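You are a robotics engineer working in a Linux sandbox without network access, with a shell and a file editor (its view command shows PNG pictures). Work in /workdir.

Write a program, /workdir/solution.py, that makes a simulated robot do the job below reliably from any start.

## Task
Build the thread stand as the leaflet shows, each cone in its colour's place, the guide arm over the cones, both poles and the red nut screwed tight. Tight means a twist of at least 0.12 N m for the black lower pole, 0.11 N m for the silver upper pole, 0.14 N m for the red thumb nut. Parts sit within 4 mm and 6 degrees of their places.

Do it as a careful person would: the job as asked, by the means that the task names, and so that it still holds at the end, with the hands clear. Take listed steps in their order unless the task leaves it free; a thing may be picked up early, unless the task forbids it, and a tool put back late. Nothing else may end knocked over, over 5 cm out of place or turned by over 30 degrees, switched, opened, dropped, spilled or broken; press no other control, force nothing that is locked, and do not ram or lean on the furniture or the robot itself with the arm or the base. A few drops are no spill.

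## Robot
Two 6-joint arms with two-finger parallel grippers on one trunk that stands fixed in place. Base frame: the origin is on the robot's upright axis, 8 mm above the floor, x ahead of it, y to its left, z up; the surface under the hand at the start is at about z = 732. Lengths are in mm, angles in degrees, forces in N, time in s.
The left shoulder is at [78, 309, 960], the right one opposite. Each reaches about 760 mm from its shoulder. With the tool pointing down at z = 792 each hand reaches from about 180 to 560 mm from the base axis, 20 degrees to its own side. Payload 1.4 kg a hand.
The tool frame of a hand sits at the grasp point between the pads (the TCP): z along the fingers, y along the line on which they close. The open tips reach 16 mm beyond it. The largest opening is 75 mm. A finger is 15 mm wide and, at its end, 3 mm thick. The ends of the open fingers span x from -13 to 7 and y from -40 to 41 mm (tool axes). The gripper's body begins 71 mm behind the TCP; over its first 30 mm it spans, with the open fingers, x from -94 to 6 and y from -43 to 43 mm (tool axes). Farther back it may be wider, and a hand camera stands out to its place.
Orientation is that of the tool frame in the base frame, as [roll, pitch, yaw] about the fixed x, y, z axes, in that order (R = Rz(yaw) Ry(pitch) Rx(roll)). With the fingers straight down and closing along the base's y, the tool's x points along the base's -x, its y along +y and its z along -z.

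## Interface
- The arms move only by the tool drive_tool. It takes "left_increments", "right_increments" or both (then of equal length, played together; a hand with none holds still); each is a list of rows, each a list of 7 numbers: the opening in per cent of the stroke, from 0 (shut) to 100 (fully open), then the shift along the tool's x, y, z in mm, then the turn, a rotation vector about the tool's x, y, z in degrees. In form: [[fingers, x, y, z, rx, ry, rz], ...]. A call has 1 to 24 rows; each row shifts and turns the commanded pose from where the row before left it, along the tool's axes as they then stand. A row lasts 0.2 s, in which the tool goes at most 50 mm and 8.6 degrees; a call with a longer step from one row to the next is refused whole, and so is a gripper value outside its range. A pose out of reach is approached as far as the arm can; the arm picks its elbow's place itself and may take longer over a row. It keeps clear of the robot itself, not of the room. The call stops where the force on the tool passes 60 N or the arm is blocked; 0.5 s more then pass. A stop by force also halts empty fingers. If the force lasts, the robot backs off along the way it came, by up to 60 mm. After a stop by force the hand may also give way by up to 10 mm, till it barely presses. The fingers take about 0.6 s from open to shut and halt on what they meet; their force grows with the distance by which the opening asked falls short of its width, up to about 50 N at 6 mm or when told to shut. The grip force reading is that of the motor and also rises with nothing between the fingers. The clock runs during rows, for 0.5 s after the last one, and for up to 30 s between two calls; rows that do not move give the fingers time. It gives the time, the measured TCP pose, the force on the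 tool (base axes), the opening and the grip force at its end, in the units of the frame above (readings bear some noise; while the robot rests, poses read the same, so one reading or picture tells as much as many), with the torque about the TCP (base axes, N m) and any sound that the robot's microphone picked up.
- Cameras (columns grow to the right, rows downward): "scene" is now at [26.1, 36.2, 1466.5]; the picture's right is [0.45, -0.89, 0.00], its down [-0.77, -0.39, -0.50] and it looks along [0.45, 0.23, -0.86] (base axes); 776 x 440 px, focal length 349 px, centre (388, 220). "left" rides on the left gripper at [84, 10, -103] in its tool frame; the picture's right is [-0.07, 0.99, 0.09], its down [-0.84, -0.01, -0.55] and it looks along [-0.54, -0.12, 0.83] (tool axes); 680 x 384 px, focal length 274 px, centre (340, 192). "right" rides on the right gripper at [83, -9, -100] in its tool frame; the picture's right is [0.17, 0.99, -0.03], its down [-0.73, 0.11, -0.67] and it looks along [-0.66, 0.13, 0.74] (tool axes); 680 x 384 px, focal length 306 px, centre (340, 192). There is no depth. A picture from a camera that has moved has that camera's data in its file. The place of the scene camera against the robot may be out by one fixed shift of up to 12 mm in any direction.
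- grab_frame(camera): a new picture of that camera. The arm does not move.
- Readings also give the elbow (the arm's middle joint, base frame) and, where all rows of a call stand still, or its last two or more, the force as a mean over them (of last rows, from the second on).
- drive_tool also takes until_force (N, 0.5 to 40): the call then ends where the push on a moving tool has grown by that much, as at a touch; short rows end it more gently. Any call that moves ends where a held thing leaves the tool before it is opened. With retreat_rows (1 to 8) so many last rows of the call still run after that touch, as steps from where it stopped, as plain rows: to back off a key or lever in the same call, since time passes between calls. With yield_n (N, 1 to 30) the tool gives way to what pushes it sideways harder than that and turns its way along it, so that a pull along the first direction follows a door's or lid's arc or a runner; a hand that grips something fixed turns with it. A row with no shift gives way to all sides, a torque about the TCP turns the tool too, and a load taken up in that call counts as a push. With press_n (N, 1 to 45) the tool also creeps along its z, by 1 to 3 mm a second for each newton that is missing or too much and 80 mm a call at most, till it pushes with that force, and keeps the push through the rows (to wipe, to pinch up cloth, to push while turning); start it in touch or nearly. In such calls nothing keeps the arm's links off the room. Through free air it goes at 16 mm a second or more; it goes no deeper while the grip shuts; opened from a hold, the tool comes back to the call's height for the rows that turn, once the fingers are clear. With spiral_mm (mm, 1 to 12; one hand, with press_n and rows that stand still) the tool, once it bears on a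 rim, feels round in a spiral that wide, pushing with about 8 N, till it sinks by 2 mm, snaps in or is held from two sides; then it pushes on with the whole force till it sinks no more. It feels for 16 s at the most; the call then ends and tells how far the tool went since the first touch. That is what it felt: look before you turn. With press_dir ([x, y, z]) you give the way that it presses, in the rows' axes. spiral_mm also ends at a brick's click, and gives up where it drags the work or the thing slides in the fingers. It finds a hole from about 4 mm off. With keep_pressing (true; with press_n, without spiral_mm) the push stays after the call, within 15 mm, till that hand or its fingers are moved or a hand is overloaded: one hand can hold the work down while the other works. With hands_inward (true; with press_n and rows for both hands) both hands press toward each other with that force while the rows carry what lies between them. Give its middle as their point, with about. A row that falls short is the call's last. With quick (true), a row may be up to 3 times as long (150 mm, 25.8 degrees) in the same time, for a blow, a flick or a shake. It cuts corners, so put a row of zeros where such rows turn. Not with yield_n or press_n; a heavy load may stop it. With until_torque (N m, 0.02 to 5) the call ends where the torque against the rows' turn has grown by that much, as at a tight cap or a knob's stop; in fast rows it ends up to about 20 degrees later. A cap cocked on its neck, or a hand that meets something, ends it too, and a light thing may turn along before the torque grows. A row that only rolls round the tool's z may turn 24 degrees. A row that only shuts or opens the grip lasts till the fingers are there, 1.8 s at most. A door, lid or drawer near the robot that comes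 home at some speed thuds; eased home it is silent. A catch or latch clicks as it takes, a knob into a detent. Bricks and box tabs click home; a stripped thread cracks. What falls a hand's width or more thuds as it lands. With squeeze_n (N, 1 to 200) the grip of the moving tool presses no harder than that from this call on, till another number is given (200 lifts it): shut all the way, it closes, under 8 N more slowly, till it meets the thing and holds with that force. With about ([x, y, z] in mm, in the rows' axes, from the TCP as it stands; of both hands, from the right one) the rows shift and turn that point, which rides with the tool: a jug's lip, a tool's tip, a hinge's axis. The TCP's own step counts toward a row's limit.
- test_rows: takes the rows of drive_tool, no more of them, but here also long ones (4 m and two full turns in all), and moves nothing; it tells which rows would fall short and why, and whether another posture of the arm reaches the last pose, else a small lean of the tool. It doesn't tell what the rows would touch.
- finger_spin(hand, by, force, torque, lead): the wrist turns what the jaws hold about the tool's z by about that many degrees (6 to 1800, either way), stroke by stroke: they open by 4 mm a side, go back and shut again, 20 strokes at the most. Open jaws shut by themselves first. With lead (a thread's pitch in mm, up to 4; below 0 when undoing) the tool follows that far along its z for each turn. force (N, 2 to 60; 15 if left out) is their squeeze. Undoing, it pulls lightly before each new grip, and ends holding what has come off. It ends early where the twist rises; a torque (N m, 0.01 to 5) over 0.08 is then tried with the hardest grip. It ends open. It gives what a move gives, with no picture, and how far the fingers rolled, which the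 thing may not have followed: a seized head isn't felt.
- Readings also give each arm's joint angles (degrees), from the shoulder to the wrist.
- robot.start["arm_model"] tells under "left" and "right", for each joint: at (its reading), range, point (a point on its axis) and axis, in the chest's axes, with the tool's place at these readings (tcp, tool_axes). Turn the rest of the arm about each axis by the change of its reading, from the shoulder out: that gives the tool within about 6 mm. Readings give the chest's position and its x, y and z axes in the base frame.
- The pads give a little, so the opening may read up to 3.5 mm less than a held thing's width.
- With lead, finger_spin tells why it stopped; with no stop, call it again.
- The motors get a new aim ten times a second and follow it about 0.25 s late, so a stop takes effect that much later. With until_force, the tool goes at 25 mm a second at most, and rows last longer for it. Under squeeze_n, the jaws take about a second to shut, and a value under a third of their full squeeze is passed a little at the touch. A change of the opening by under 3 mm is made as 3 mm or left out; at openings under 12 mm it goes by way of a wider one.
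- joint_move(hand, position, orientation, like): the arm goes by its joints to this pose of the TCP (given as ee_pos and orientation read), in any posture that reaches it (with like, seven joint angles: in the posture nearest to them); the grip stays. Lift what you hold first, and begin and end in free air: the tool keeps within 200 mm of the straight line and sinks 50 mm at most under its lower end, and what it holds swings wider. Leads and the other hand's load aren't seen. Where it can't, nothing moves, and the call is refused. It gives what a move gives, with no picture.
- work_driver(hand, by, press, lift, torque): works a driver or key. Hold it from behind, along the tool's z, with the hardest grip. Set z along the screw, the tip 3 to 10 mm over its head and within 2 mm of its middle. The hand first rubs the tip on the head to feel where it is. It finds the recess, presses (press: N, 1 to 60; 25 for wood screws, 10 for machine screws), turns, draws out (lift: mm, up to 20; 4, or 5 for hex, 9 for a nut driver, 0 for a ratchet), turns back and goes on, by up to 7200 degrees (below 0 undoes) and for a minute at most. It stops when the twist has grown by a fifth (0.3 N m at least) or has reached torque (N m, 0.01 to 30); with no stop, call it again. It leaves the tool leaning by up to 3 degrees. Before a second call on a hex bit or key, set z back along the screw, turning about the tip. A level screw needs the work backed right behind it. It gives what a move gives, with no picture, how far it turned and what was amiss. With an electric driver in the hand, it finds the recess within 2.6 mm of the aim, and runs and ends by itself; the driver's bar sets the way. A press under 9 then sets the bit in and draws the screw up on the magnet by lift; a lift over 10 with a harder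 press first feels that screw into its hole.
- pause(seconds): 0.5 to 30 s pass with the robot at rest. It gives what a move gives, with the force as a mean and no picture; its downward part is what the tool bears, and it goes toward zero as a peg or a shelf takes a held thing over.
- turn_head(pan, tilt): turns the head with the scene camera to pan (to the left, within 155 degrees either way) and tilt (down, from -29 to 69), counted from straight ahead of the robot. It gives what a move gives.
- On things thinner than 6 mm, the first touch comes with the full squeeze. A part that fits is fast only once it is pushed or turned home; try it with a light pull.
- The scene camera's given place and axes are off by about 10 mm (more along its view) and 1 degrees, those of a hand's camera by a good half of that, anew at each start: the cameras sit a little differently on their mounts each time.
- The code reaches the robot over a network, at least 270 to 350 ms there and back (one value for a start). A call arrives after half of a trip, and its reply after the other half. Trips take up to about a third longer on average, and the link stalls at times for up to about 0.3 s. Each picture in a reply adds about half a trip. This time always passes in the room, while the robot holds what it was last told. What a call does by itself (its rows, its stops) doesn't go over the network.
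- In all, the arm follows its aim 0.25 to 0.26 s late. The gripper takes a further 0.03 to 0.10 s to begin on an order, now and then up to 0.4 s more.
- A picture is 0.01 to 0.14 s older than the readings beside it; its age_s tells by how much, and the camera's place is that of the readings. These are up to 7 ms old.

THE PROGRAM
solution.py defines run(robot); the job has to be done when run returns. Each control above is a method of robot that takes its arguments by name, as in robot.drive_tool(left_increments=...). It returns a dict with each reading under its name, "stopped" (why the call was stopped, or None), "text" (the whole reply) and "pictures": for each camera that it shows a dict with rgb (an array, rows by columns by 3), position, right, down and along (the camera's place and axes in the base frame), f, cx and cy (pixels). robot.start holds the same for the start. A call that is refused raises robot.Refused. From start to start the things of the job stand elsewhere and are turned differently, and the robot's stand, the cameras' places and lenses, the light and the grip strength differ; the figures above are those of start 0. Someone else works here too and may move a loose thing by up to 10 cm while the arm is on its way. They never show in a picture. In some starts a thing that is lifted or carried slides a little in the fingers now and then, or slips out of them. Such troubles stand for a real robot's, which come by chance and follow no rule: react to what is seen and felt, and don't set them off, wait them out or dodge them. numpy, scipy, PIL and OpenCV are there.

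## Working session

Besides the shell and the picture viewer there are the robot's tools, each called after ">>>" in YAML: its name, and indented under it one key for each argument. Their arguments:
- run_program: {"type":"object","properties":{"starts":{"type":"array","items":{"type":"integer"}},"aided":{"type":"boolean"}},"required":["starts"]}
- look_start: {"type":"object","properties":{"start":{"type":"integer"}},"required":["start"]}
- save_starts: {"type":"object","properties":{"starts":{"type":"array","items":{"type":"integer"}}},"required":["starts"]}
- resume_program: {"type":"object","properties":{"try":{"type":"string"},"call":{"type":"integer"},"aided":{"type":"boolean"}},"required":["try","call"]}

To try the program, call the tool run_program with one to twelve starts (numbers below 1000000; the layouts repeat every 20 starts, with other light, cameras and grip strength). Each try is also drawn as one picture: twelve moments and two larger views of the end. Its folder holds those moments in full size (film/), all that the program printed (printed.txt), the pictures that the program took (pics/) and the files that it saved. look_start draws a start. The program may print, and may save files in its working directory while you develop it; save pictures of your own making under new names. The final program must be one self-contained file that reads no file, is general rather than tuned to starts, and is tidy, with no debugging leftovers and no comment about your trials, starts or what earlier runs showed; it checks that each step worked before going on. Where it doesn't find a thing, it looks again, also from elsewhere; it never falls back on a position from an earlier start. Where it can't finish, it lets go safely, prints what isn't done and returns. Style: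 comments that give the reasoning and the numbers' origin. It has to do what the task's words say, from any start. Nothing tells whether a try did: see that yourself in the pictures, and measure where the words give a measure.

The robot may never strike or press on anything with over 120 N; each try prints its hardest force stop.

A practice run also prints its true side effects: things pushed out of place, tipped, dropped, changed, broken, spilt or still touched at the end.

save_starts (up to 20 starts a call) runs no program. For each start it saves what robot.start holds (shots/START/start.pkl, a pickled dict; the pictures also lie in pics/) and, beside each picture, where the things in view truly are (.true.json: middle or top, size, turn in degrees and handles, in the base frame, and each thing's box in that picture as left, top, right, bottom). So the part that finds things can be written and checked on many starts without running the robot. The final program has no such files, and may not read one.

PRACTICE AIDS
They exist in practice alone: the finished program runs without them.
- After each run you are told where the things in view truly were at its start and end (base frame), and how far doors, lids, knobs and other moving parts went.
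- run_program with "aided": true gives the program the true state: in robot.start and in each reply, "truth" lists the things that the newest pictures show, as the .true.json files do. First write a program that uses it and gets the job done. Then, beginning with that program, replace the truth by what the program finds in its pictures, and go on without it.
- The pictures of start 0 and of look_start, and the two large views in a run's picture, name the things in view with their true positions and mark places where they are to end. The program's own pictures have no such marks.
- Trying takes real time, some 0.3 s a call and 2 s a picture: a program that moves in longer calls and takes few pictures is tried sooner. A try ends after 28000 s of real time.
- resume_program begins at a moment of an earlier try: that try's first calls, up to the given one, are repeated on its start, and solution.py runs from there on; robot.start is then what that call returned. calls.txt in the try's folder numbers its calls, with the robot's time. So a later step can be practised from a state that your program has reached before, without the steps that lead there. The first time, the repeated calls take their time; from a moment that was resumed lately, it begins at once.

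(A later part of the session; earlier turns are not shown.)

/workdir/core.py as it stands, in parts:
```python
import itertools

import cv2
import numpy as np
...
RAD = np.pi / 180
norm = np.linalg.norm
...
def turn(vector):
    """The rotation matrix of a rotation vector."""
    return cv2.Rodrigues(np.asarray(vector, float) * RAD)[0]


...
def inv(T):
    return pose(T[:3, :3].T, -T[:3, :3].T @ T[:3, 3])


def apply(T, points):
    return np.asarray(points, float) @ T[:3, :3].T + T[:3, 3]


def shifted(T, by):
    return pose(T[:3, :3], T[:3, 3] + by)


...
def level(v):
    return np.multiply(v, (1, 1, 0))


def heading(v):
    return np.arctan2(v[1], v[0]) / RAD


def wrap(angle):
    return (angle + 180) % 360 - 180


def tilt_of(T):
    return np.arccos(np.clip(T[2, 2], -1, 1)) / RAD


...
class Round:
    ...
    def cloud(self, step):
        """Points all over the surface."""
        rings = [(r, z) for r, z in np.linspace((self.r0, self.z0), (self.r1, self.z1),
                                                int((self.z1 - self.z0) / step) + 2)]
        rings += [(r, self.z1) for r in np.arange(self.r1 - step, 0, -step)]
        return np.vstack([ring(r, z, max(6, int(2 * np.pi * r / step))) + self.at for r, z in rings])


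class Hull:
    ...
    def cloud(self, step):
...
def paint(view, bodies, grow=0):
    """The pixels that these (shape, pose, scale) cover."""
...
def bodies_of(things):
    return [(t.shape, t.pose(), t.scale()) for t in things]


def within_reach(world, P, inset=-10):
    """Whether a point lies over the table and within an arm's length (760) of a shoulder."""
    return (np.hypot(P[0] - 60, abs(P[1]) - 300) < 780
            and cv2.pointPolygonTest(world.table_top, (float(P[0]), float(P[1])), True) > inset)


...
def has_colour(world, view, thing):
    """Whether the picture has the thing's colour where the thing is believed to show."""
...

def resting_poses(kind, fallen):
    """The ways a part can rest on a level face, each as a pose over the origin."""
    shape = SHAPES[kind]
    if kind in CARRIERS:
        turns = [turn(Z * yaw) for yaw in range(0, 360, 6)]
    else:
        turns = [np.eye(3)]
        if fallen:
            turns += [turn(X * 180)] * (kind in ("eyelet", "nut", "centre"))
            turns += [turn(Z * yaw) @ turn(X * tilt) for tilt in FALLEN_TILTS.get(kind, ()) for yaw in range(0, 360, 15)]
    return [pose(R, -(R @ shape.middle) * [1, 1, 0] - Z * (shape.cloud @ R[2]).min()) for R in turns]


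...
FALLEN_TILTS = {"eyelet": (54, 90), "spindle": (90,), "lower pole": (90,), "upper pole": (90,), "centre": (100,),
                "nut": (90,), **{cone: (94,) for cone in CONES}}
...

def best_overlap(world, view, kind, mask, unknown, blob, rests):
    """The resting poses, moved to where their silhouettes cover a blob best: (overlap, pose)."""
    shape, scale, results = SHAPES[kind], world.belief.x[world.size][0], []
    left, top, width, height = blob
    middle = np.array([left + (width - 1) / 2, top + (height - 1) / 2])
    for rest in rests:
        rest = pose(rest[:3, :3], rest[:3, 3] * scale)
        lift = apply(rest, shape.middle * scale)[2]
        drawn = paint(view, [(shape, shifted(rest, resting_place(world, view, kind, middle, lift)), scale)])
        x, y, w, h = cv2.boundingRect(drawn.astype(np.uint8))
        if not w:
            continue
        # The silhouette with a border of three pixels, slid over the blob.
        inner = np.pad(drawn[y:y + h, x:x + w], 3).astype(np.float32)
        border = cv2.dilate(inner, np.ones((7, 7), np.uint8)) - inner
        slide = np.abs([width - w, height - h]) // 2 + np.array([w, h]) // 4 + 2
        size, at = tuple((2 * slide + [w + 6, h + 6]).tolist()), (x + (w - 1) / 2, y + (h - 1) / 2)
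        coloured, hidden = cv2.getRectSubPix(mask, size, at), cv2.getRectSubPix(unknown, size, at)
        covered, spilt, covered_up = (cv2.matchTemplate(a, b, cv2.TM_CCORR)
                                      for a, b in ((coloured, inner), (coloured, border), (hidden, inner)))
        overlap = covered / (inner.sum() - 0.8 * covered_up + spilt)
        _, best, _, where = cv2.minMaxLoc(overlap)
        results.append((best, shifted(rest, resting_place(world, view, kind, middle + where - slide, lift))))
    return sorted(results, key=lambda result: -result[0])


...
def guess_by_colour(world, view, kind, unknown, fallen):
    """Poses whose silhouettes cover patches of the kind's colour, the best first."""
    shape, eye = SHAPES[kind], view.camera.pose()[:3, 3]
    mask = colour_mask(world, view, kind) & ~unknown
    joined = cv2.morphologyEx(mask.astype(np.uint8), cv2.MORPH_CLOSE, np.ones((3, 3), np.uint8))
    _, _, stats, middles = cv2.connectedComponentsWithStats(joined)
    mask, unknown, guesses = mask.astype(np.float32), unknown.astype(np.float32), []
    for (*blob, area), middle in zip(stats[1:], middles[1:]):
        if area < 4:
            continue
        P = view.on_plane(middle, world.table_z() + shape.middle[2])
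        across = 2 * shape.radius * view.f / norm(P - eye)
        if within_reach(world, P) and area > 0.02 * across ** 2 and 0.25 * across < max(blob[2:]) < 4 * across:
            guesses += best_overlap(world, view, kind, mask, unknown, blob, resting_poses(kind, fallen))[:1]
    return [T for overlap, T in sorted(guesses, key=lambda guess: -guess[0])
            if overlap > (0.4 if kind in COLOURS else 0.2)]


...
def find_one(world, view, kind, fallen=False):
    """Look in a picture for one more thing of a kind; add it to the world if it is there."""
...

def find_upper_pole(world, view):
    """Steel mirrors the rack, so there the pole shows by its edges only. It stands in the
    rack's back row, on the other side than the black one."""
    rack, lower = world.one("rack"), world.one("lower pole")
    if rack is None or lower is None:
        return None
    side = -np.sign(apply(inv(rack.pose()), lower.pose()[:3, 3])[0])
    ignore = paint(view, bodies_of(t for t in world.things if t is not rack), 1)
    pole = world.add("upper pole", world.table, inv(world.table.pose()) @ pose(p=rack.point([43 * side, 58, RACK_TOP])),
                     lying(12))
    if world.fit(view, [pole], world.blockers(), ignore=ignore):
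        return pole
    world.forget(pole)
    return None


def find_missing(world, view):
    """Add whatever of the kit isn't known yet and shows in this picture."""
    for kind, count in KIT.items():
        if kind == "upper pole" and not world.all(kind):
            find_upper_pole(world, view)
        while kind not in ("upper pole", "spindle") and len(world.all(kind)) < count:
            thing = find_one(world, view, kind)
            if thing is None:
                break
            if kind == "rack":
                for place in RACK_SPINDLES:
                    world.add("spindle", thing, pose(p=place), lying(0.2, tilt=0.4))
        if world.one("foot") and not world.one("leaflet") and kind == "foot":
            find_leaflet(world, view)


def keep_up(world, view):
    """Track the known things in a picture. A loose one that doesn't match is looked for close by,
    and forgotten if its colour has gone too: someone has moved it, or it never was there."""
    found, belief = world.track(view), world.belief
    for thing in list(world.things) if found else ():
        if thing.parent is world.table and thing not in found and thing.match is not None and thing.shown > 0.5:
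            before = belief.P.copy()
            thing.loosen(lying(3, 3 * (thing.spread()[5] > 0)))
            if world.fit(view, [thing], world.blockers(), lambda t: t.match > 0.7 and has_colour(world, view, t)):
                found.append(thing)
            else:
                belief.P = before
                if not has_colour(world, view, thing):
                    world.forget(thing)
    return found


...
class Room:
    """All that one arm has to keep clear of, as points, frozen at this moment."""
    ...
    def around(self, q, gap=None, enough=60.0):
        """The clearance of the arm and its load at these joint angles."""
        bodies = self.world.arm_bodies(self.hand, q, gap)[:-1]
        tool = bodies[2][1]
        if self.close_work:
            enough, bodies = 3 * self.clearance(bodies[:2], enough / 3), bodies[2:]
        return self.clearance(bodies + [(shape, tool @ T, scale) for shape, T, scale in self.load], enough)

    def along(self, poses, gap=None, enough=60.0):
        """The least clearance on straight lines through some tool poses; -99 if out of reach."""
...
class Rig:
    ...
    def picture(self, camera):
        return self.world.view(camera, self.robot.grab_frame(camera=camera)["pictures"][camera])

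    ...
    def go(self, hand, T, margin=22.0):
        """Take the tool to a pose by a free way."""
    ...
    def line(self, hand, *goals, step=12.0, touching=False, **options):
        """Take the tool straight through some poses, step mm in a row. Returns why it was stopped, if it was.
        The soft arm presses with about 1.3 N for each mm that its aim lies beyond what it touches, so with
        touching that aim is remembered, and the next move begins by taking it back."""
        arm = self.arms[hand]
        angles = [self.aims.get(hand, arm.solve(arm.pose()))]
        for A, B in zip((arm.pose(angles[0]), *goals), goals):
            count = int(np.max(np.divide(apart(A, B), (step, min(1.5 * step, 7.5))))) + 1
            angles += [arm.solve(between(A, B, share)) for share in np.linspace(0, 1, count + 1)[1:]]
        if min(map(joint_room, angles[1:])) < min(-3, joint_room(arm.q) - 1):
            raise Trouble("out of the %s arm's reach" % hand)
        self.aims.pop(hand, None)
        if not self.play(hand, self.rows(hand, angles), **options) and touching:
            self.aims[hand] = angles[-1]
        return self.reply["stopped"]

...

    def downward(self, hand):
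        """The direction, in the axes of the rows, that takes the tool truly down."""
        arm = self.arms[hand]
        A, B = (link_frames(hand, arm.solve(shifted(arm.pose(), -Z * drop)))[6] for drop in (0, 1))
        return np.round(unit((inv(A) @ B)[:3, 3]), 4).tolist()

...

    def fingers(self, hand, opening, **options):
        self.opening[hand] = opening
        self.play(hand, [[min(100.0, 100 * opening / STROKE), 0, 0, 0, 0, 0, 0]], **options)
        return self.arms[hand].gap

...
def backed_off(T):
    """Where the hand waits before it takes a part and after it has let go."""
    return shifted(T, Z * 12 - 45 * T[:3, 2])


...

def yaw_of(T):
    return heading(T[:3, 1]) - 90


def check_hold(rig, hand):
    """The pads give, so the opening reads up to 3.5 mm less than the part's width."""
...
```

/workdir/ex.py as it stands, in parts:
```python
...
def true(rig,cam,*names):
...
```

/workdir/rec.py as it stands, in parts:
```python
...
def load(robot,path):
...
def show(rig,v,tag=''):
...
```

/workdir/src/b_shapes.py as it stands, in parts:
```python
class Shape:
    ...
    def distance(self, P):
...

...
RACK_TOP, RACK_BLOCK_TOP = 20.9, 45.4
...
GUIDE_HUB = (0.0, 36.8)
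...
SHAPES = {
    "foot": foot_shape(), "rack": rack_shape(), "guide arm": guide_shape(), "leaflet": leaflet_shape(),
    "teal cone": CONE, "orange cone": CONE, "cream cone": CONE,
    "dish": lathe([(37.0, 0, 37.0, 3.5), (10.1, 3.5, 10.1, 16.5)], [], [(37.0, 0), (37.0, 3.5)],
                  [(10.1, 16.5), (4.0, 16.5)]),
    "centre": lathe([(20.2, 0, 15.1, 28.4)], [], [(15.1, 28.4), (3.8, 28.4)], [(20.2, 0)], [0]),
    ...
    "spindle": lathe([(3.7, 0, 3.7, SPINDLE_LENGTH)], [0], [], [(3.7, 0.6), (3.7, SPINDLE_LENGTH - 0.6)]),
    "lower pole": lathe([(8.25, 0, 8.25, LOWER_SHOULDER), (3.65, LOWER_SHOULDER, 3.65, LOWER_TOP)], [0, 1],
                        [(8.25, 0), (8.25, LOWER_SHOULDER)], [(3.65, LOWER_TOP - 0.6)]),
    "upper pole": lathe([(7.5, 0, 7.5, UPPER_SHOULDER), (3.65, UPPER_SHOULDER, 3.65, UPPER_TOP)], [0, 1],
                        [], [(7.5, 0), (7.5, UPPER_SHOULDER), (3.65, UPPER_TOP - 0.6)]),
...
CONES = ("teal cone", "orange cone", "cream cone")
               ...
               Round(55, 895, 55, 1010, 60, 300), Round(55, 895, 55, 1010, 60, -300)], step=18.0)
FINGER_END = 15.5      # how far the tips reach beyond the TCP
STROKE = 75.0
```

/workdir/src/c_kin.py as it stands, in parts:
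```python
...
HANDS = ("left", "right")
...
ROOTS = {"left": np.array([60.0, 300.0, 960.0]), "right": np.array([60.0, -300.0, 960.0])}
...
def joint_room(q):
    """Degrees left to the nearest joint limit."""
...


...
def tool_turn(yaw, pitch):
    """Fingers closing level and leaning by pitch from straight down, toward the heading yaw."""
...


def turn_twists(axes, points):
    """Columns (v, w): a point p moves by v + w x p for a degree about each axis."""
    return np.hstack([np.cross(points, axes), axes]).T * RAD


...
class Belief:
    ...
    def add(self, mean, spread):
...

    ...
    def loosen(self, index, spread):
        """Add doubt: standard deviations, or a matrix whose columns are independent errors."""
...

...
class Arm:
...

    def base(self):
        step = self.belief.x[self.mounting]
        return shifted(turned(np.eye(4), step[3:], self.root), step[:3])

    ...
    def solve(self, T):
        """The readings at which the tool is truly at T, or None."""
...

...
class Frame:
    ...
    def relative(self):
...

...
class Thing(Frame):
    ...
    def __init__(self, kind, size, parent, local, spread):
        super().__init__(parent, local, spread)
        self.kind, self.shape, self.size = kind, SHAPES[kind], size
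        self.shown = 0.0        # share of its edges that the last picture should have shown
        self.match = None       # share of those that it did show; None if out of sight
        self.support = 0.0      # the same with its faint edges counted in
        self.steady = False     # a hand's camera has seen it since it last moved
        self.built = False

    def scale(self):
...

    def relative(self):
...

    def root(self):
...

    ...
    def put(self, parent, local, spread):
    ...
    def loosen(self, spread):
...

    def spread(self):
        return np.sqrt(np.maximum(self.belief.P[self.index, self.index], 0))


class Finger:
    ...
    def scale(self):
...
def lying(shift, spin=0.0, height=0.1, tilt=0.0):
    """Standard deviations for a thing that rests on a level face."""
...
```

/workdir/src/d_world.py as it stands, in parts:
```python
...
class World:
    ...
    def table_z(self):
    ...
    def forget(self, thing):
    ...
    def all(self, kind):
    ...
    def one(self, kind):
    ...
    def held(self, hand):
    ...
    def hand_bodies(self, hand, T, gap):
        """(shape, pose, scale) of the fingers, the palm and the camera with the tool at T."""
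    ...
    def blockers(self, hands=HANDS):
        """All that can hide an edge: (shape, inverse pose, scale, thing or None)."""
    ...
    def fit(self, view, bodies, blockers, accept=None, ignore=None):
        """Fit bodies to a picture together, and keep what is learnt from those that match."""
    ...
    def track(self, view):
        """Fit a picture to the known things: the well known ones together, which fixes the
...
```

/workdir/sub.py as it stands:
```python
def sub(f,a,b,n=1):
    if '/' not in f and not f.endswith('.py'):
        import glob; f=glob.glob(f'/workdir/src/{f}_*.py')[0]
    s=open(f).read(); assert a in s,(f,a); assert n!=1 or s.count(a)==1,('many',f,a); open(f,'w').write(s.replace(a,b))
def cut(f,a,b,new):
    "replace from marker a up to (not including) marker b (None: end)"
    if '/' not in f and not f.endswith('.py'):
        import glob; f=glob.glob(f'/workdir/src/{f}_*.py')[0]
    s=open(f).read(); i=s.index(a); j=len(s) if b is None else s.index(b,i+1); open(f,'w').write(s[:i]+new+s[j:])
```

```bash
cd /workdir && df -h . | tail -1 && du -sh runs && cp -r src src_bak1 && python3 - <<'E'
from sub import *
# ---- belief bits
sub('c','''    def base(self):
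        step = self.belief.x[self.mounting]''','''    def strain(self):
        """A push bends the arm by about 0.3 mm a newton, which the readings don't show."""
        self.belief.loosen(self.play, 3 * self.PLAY)

    def base(self):
        step = self.belief.x[self.mounting]''')
sub('c','''        self.steady = False     # a hand's camera has seen it since it last moved
        self.built = False
''','''        self.steady = False     # a hand's camera has seen it since it last moved
        self.built = False
''')
sub('c','''    def spread(self):
        return np.sqrt(''','''    def doubt(self, pivot, shift, tilt):
        """Independent errors of the pose, as columns: shifts, and turns about a pivot in the parent's frame."""
        errors = np.diag(np.r_[shift, tilt].astype(float))
        errors[:3, 3:] = np.cross(np.diag(tilt) * RAD, self.relative()[:3, 3] - pivot).T
        return errors

    def leeway(self):
        """How it may have moved unnoticed. In a hand it slides down or pivots between the pads;
        on a pin or in a hole it rocks, and the guide arm swings."""
        if isinstance(self.parent, Arm):
            slide = np.r_[3 * self.parent.pose()[2, :3], 0, 0, 0]
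            return np.c_[self.doubt(Z * 8, (0.7, 0.1, 0.7), (0.3, 4, 0.3)), slide]
        if isinstance(self.parent, Thing):
            pivot = apply(self.relative(), self.axis)
            return self.doubt(pivot, (0.5, 0.5, 1.5), (1.5, 1.5, 5 * (self.kind == "guide arm")))
        return np.diag(lying(3, 4 * (self.spread()[5] > 0)))

    def spread(self):
        return np.sqrt(''')
sub('c','''        self.shown = 0.0 ''','''        self.axis = np.array([*(GUIDE_HUB if kind == "guide arm" else (0, 0)), 0.0])    # where it mates
        self.shown = 0.0 ''')
sub('f','''        self.aims.pop(hand, None)
        if not self.play''','''        if self.aims.pop(hand, None) is not None or touching:
            arm.strain()
        if not self.play''')
cut('f','    def downward(','    def fingers(','')
cut('e','def find_upper_pole','def find_missing','''def find_upper_pole(world, view):
    """Steel mirrors the rack, so there the pole shows by its edges only. It stands in the
    rack's back row, on the side where the black one doesn't."""
    rack = world.one("rack")
    others = [t for t in world.things if t is not rack]
    for side in (-1, 1) if rack else ():
        place = rack.point([43 * side, 58, RACK_TOP])
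        if world.one("lower pole") and norm(world.one("lower pole").pose()[:3, 3] - place) > 43:
            pole = world.add("upper pole", world.table, inv(world.table.pose()) @ pose(p=place), lying(12))
            if world.fit(view, [pole], world.blockers(), ignore=paint(view, bodies_of(others), 1)):
                return pole
            world.forget(pole)
    return None


''')
cut('e','def keep_up',None,'''def refit(world, view, thing):
    """Try whether the picture agrees clearly better if the thing has moved a little."""
    before, match, support = world.belief.P.copy(), thing.match, thing.support
    thing.loosen(thing.leeway())
    if world.fit(view, [thing], world.blockers(),
                 lambda t: t.match > 0.7 and t.support > support + 0.15 and has_colour(world, view, t)):
        return True
    world.belief.P, thing.match = before, match
    return False


def relocate(world, view, carrier):
    """Look all over a picture for the foot or the rack; what stands on it goes along."""
    family = [t for t in world.things if t.root() is carrier]
    world.things = [t for t in world.things if t not in family]
    twin = find_one(world, view, carrier.kind)
    if twin:
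        carrier.put(world.table, twin.relative(), lying(2, 1))
        world.forget(twin)
    world.things = family + world.things


def keep_up(world, view):
    """Track the known things in a picture. One that doesn't match is looked for close by. A loose
    one is forgotten if its colour has gone too: someone has moved it, or it never was there."""
    found = world.track(view)
    for thing in list(world.things) if found else ():
        doubtful = thing not in found or isinstance(thing.parent, Arm) and thing.support < 0.85
        if not doubtful or thing.match is None or thing.shown < 0.3:
            continue
        if refit(world, view, thing):
            found.append(thing)
        elif thing.parent is world.table and thing.shown > 0.5:
            if thing.kind in ("foot", "rack"):
                relocate(world, view, thing)
            elif not has_colour(world, view, thing):
                world.forget(thing)
    return found
''')
E
cat > src/h_plan.py <<'E'


# ----------------------------------------------------------------------------
# Choosing grips. The stand is too far and too high for fingers that point straight
# down, so they lean forward. They always close level, across the part's axis.
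# ----------------------------------------------------------------------------
class Grip:
    """How a kind of part is held. places: where on its axis the pads may take it, and how far
    behind their tips (low parts get the very tips); lift: what frees it from where it stands."""

    def __init__(self, places, width, squeeze, lift=30.0):
        self.places, self.width, self.squeeze, self.lift = places, width, squeeze, lift
        self.gap = min(STROKE, width + 18)


GRIPS = {
    "lower pole": Grip([(95, 11), (65, 11)], 16.5, 45), "upper pole": Grip([(70, 11), (45, 11)], 15.0, 45),
    "spindle": Grip([(60, 11), (85, 11)], 7.4, 50, lift=55), "dish": Grip([(7, 0)], 20.2, 40),
    "centre": Grip([(12, 0), (20, 0), (20, 7)], 35.0, 30), "guide arm": Grip([(8, 0)], 20.6, 50),
    "nut": Grip([(6.5, 0), (13, 3.5)], 28.5, 20), "eyelet": Grip([(7.5, 0), (12.5, 3.5)], 13.8, 25),
    **{cone: Grip([(76, 9)], 46.0, 25) for cone in CONES},
}
YAWS = np.array(sorted(range(-100, 101, 10), key=abs))      # from the arm's own direction
BEST_PITCH = 36     # leaves the wrist mid-range over the stand and the camera a good view


def tool_at(point, yaw, pitch, bite, floor=0.0):
    """The tool pose that has a point between the pads, bite behind the tips, which stay off the floor.
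    At the very tips it is the lower corner of a leaning pad that holds."""
    R = tool_turn(yaw, pitch)
    T = pose(R, point - R @ (0 if bite else pitch / 12, 0, 15 - bite))
    return shifted(T, Z * max(0.0, floor + 1.5 - apply(T, TIP_CORNERS)[:, 2].min()))


class Hold(NamedTuple):
    """A hand's place on a part; pitch counts from the part's axis, side from the guide arm's bar."""
    hand: str
    height: float
    bite: float
    pitch: float
    side: float = None

    def tool(self, thing, T, yaw, lean=0.0):
        """The tool pose with the part at T, its axis leaning by lean toward the hand's heading yaw."""
        floor = (thing.shape.cloud @ T[2, :3]).min() * thing.scale() + T[2, 3]
        point = apply(T, (thing.axis + Z * self.height) * thing.scale())
        return tool_at(point, yaw, wrap(self.pitch - lean), self.bite, floor)


class Seat:
    """Where a part goes: its axis meets the point `at` of the thing `on`, and from there it sinks
    by depth, the last mm of that (thread) by being screwed."""

    def __init__(self, kind, on, at, depth, thread=0.0):
        self.kind, self.on, self.at, self.depth, self.thread = kind, on, at, depth * on.scale(), thread

    def entry(self):
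        return self.on.point(self.at)

    def pose(self):
        return pose(self.on.root().pose()[:3, :3], self.entry() - Z * (self.depth - self.thread))


def backed_off(T):
    """Where the hand waits before it takes a part and after it has let go."""
    return shifted(T, Z * 12 - 45 * T[:3, 2])


def access_cost(room, T, gap, lift, limit=np.inf):
    """How awkward it is to reach a tool pose from behind and to go straight up from it; inf if it can't be
    done or is above limit. A stretched arm strays, so a straight elbow counts."""
    arm, poses = room.arm, [backed_off(T), T, shifted(T, Z * lift)]
    cost = abs(wrap(yaw_of(T) - heading(T[:3, 3] - arm.root))) / 4
    q = arm.solve(T) if cost < limit else None
    if joint_room(q) < 0:
        return np.inf
    least = min(joint_room(q), *(joint_room(arm.solve(P)) for P in poses[::2]))
    cost += 1.2 * max(0, 15 - least) + 0.6 * max(0, 60 - q[2])
    clear = room.around(q, gap, 20) if least >= 0 and cost < limit else 0
    if clear > 3.5 and cost + 3 * (20 - clear) < limit:
        clear = room.along(poses, gap, clear)
    return cost + 3 * (20 - clear) if clear > 3.5 else np.inf


def fits_hand(world, hand, thing, T, tool):
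    """Whether the part at T stays clear of the palm and the camera."""
    P = apply(T, thing.shape.cloud * thing.scale())
    return all(shape.distance(apply(inv(B), P)).min() > 5 for shape, B, _ in world.hand_bodies(hand, tool, 0)[2:])


def on_its_side(T):
    return 15 < tilt_of(T) < 165


def stances(T, root):
    """(yaw, lean): the headings from which level jaws can take a part at T, and how far it leans that way."""
    if on_its_side(T):
        return [(heading(T[:3, 2]), tilt_of(T)), (heading(T[:3, 2]) + 180, -tilt_of(T))]
    spin = heading(T[:3, 0])
    return [(spin + np.round(heading(T[:3, 3] - root) - spin, -1) + yaw, 180.0 * (T[2, 2] < 0)) for yaw in YAWS]


class Stop:
    """A pose in which a part rests, with (cost, yaw, lean) for each Hold that a hand can have on it there."""

    def __init__(self, world, thing, T, lift, only=None):
        self.pose, self.ways, grip = T, {}, GRIPS[thing.kind]
        for hand in (hand for hand in HANDS if norm(level(T[:3, 3] - ROOTS[hand])) < 820):
            room = Room(world, hand, [thing], close_work=True)
            for (yaw, lean), place, pitch in itertools.product(stances(T, ROOTS[hand]), grip.places,
                                                               range(-180, 180, 6)):
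                side = round(yaw - heading(T[:3, 0])) % 360 if thing.kind == "guide arm" else None
                hold = Hold(hand, *place, pitch, side)
                if -45 < wrap(pitch - lean) < 85 and (hold.bite or not lean) and (only is None or hold in only):
                    extra = 4 * grip.places.index(place) + abs(pitch - BEST_PITCH) / 4 * (not lean)
                    tool, limit = hold.tool(thing, T, yaw, lean), self.ways.get(hold, [np.inf])[0] - extra
                    cost = access_cost(room, tool, grip.gap, lift, limit)
                    if cost < limit and fits_hand(world, hand, thing, T, tool):
                        self.ways[hold] = cost + extra, yaw, lean


class Carry(NamedTuple):
    cost: float
    hold: Hold
    source: Stop
    target: Stop


def easiest_carry(source, target):
    costs = {hold: way[0] + target.ways[hold][0] for hold, way in source.ways.items() if hold in target.ways}
    hold = min(costs, key=costs.get, default=None)
    return Carry(costs.get(hold, np.inf), hold, source, target)


def free_spots(world, thing):
    """Roomy places on the table: between the arms, and close in front of each, where its wrist turns farthest."""
    taken = np.vstack([t.point(t.shape.cloud[::4]) for t in world.things if t is not thing])
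    spots = np.array([(x, y, world.table_z()) for x in range(250, 600, 20) for y in range(-400, 620, 20)
                      if within_reach(world, (x, y), 35 + thing.shape.radius)])
    room = np.array([norm(level(taken - spot), axis=1).min() for spot in spots]) - thing.shape.radius
    best = {np.argmax(np.minimum(room, 70) - 0.35 * norm(level(spots - (*wish, 0)), axis=1) - 999 * (room < 15))
            for wish in ((380, 0), (300, 0), (470, 0), (320, 300), (320, -300))}
    return [spots[i] for i in best if room[i] >= 15]


def table_stops(world, thing, fallen, only=None):
    """Stops on the bare table. A fallen part is turned upright by way of lying with its top away from the arm."""
    stops = []
    for spot in free_spots(world, thing):
        away = heading(spot - ROOTS["left" if spot[1] > 0 else "right"])
        turns = [turn(Z * (away + spin)) for spin in ((0, -90, 90, 180) if thing.kind == "guide arm" else (0,))]
        turns *= thing.kind != "spindle"
        if (fallen or not turns) and thing.kind in FALLEN_TILTS:
            turns += [turn(Z * (away + spin)) @ turn(Y * FALLEN_TILTS[thing.kind][-1]) for spin in (0, 180)]
            turns += [turn(X * 180)] * int(tilt_of(thing.pose()) > 165)
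        for R in turns:
            stops.append(Stop(world, thing, shifted(resting_pose(thing.kind, R, thing.scale()), spot), 30, only))
    return stops


def plan_carry(world, thing, goal, detours=True):
    """The first Carry on the easiest way to a goal Stop, with the cost of the whole way (inf if there is none).
    Where no one hold suits both ends, the part is set down on the table and taken anew."""
    source = Stop(world, thing, thing.pose(), GRIPS[thing.kind].lift)
    direct = easiest_carry(source, goal)
    least = sum(min((way[0] for way in stop.ways.values()), default=np.inf) for stop in (source, goal))
    detour = 90 if "pole" in thing.kind else 40     # a pole left standing by itself may topple
    if not detours or direct.cost <= least + detour:
        return direct
    stops = table_stops(world, thing, tilt_of(thing.pose()) > 15)
    best = {stop: easiest_carry(stop, goal) for stop in [source, *stops]}
    for _, a, b in itertools.product(range(3), best, stops):
        first = easiest_carry(a, b)
        if first.cost + detour + best[b].cost < best[a].cost:
            best[a] = first._replace(cost=first.cost + detour + best[b].cost)
    return best[source]


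def plan_strokes(world, thing):
    """(Hold, first yaw, last yaw) of the widest clockwise stroke on a part that is screwed."""
    grip, T, best = GRIPS[thing.kind], thing.pose(), (-np.inf, None)
    for hand in HANDS:
        room = Room(world, hand, [thing], close_work=True)
        for pitch, place in itertools.product(range(0, 85, 6), grip.places):
            hold, run = Hold(hand, *place, pitch), []
            for yaw in heading(T[:3, 3] - room.arm.root) + np.arange(-60, 61, 10):
                tool = hold.tool(thing, shifted(T, -Z * 4), yaw)      # it sinks as it is screwed
                q = room.arm.solve(tool)
                free = (joint_room(q) > 5 and room.around(q, grip.gap, 12) > 10
                        and fits_hand(world, hand, thing, T, tool) and joint_room(room.arm.solve(backed_off(tool))) > 0)
                run = run + [(yaw, q[2])] if free else []
                merit = len(run) - abs(pitch - BEST_PITCH) / 20 - max(0, 60 - min([60] + [e for _, e in run])) / 10
                if len(run) > 2 and merit > best[0]:
                    best = merit, (hold, run[-1][0], run[0][0])
    return best[1]
E
python3 - <<'E'
from sub import *
sub('a','import itertools\n','import itertools\nfrom typing import NamedTuple\n')
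sub('b','''FINGER_END = 15.5      # how far the tips reach beyond the TCP
''','''TIP_CORNERS = [(-5.3, 0, 15), (5.4, 0, 15)]
''')
sub('c','''def turn_twists(''','''def yaw_of(T):
    return heading(T[:3, 1]) - 90


def turn_twists(''')
sub('e','''def resting_poses(kind, fallen):
    """The ways a part can rest on a level face, each as a pose over the origin."""
    shape = SHAPES[kind]
''','''def resting_pose(kind, R, scale):
    """The pose of a part that is turned by R and rests with its middle over the origin."""
    shape = SHAPES[kind]
    return pose(R, -scale * (level(R @ shape.middle) + Z * (shape.cloud @ R[2]).min()))


def resting_turns(kind, fallen):
    """The ways a part can be turned as it rests on a level face."""
''')
sub('e','''    return [pose(R, -(R @ shape.middle) * [1, 1, 0] - Z * (shape.cloud @ R[2]).min()) for R in turns]
''','''    return turns
''')
sub('e','''unknown, blob, rests):''','''unknown, blob, turns):''')
sub('e','''    for rest in rests:
        rest = pose(rest[:3, :3], rest[:3, 3] * scale)
''','''    for rest in (resting_pose(kind, R, scale) for R in turns):
''')
sub('e','resting_poses(kind, fallen))','resting_turns(kind, fallen))')
E
grep -n FINGER_END src/*; cat tr.py; python3 -c "
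import json;print(json.load(open('shots/7/pics/000_scene.true.json'))[:3])" ; ls shots/7 shots/7/pics
```

```text
/dev/vda        252G  3.3G   78G   4% /
1005M	runs
import json,pickle,collections
import numpy as np
def truth(i):
    out=[]
    for c in ['scene','left','right']:
        for t in json.load(open(f'shots/{i}/pics/000_{c}.true.json'))['things']:
            if not any(o['name']==t['name'] and o.get('centre')==t.get('centre') for o in out): out.append(t)
    return out
if __name__=='__main__':
    D=collections.defaultdict(list)
    for i in range(20):
        for t in truth(i): D[t['name']].append((i,t))
    for n,l in D.items():
        c=np.array([t['centre'] for i,t in l]); s=np.array([t['size'] for i,t in l])
        print(n,len(l),'c',c.min(0),c.max(0),'size',s.min(0),s.max(0),'tilt',set(t['tilt'] for i,t in l), set(k for i,t in l for k in t)-{'name','centre','size','yaw','tilt','foot_top_z','box'})
    for i in range(20):
        s=pickle.load(open(f'shots/{i}/start.pkl','rb'))
        T=truth(i)
        g=[t for t in T if 'guide' in t['name']][0]
        print(i,s['left_ee_pos'],s['right_ee_pos'],s['head pan, tilt'],g['centre'],g['yaw'],g['foot_top_z'],[s['pictures'][c]['f'] for c in ['scene','left','right']])
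shots/7:
pics
start.pkl

shots/7/pics:
000_left.json
000_left.png
000_left.true.json
000_right.json
000_right.png
000_right.true.json
000_scene.json
000_scene.png
000_scene.true.jsonTraceback (most recent call last):
  File "<string>", line 2, in <module>
    import json;print(json.load(open('shots/7/pics/000_scene.true.json'))[:3])
                      ~~~~~~~~~~~~~~~~~~~~~~~~~~~~~~~~~~~~~~~~~~~~~~~~~~~^^^^
KeyError: slice(None, 3, None)
```

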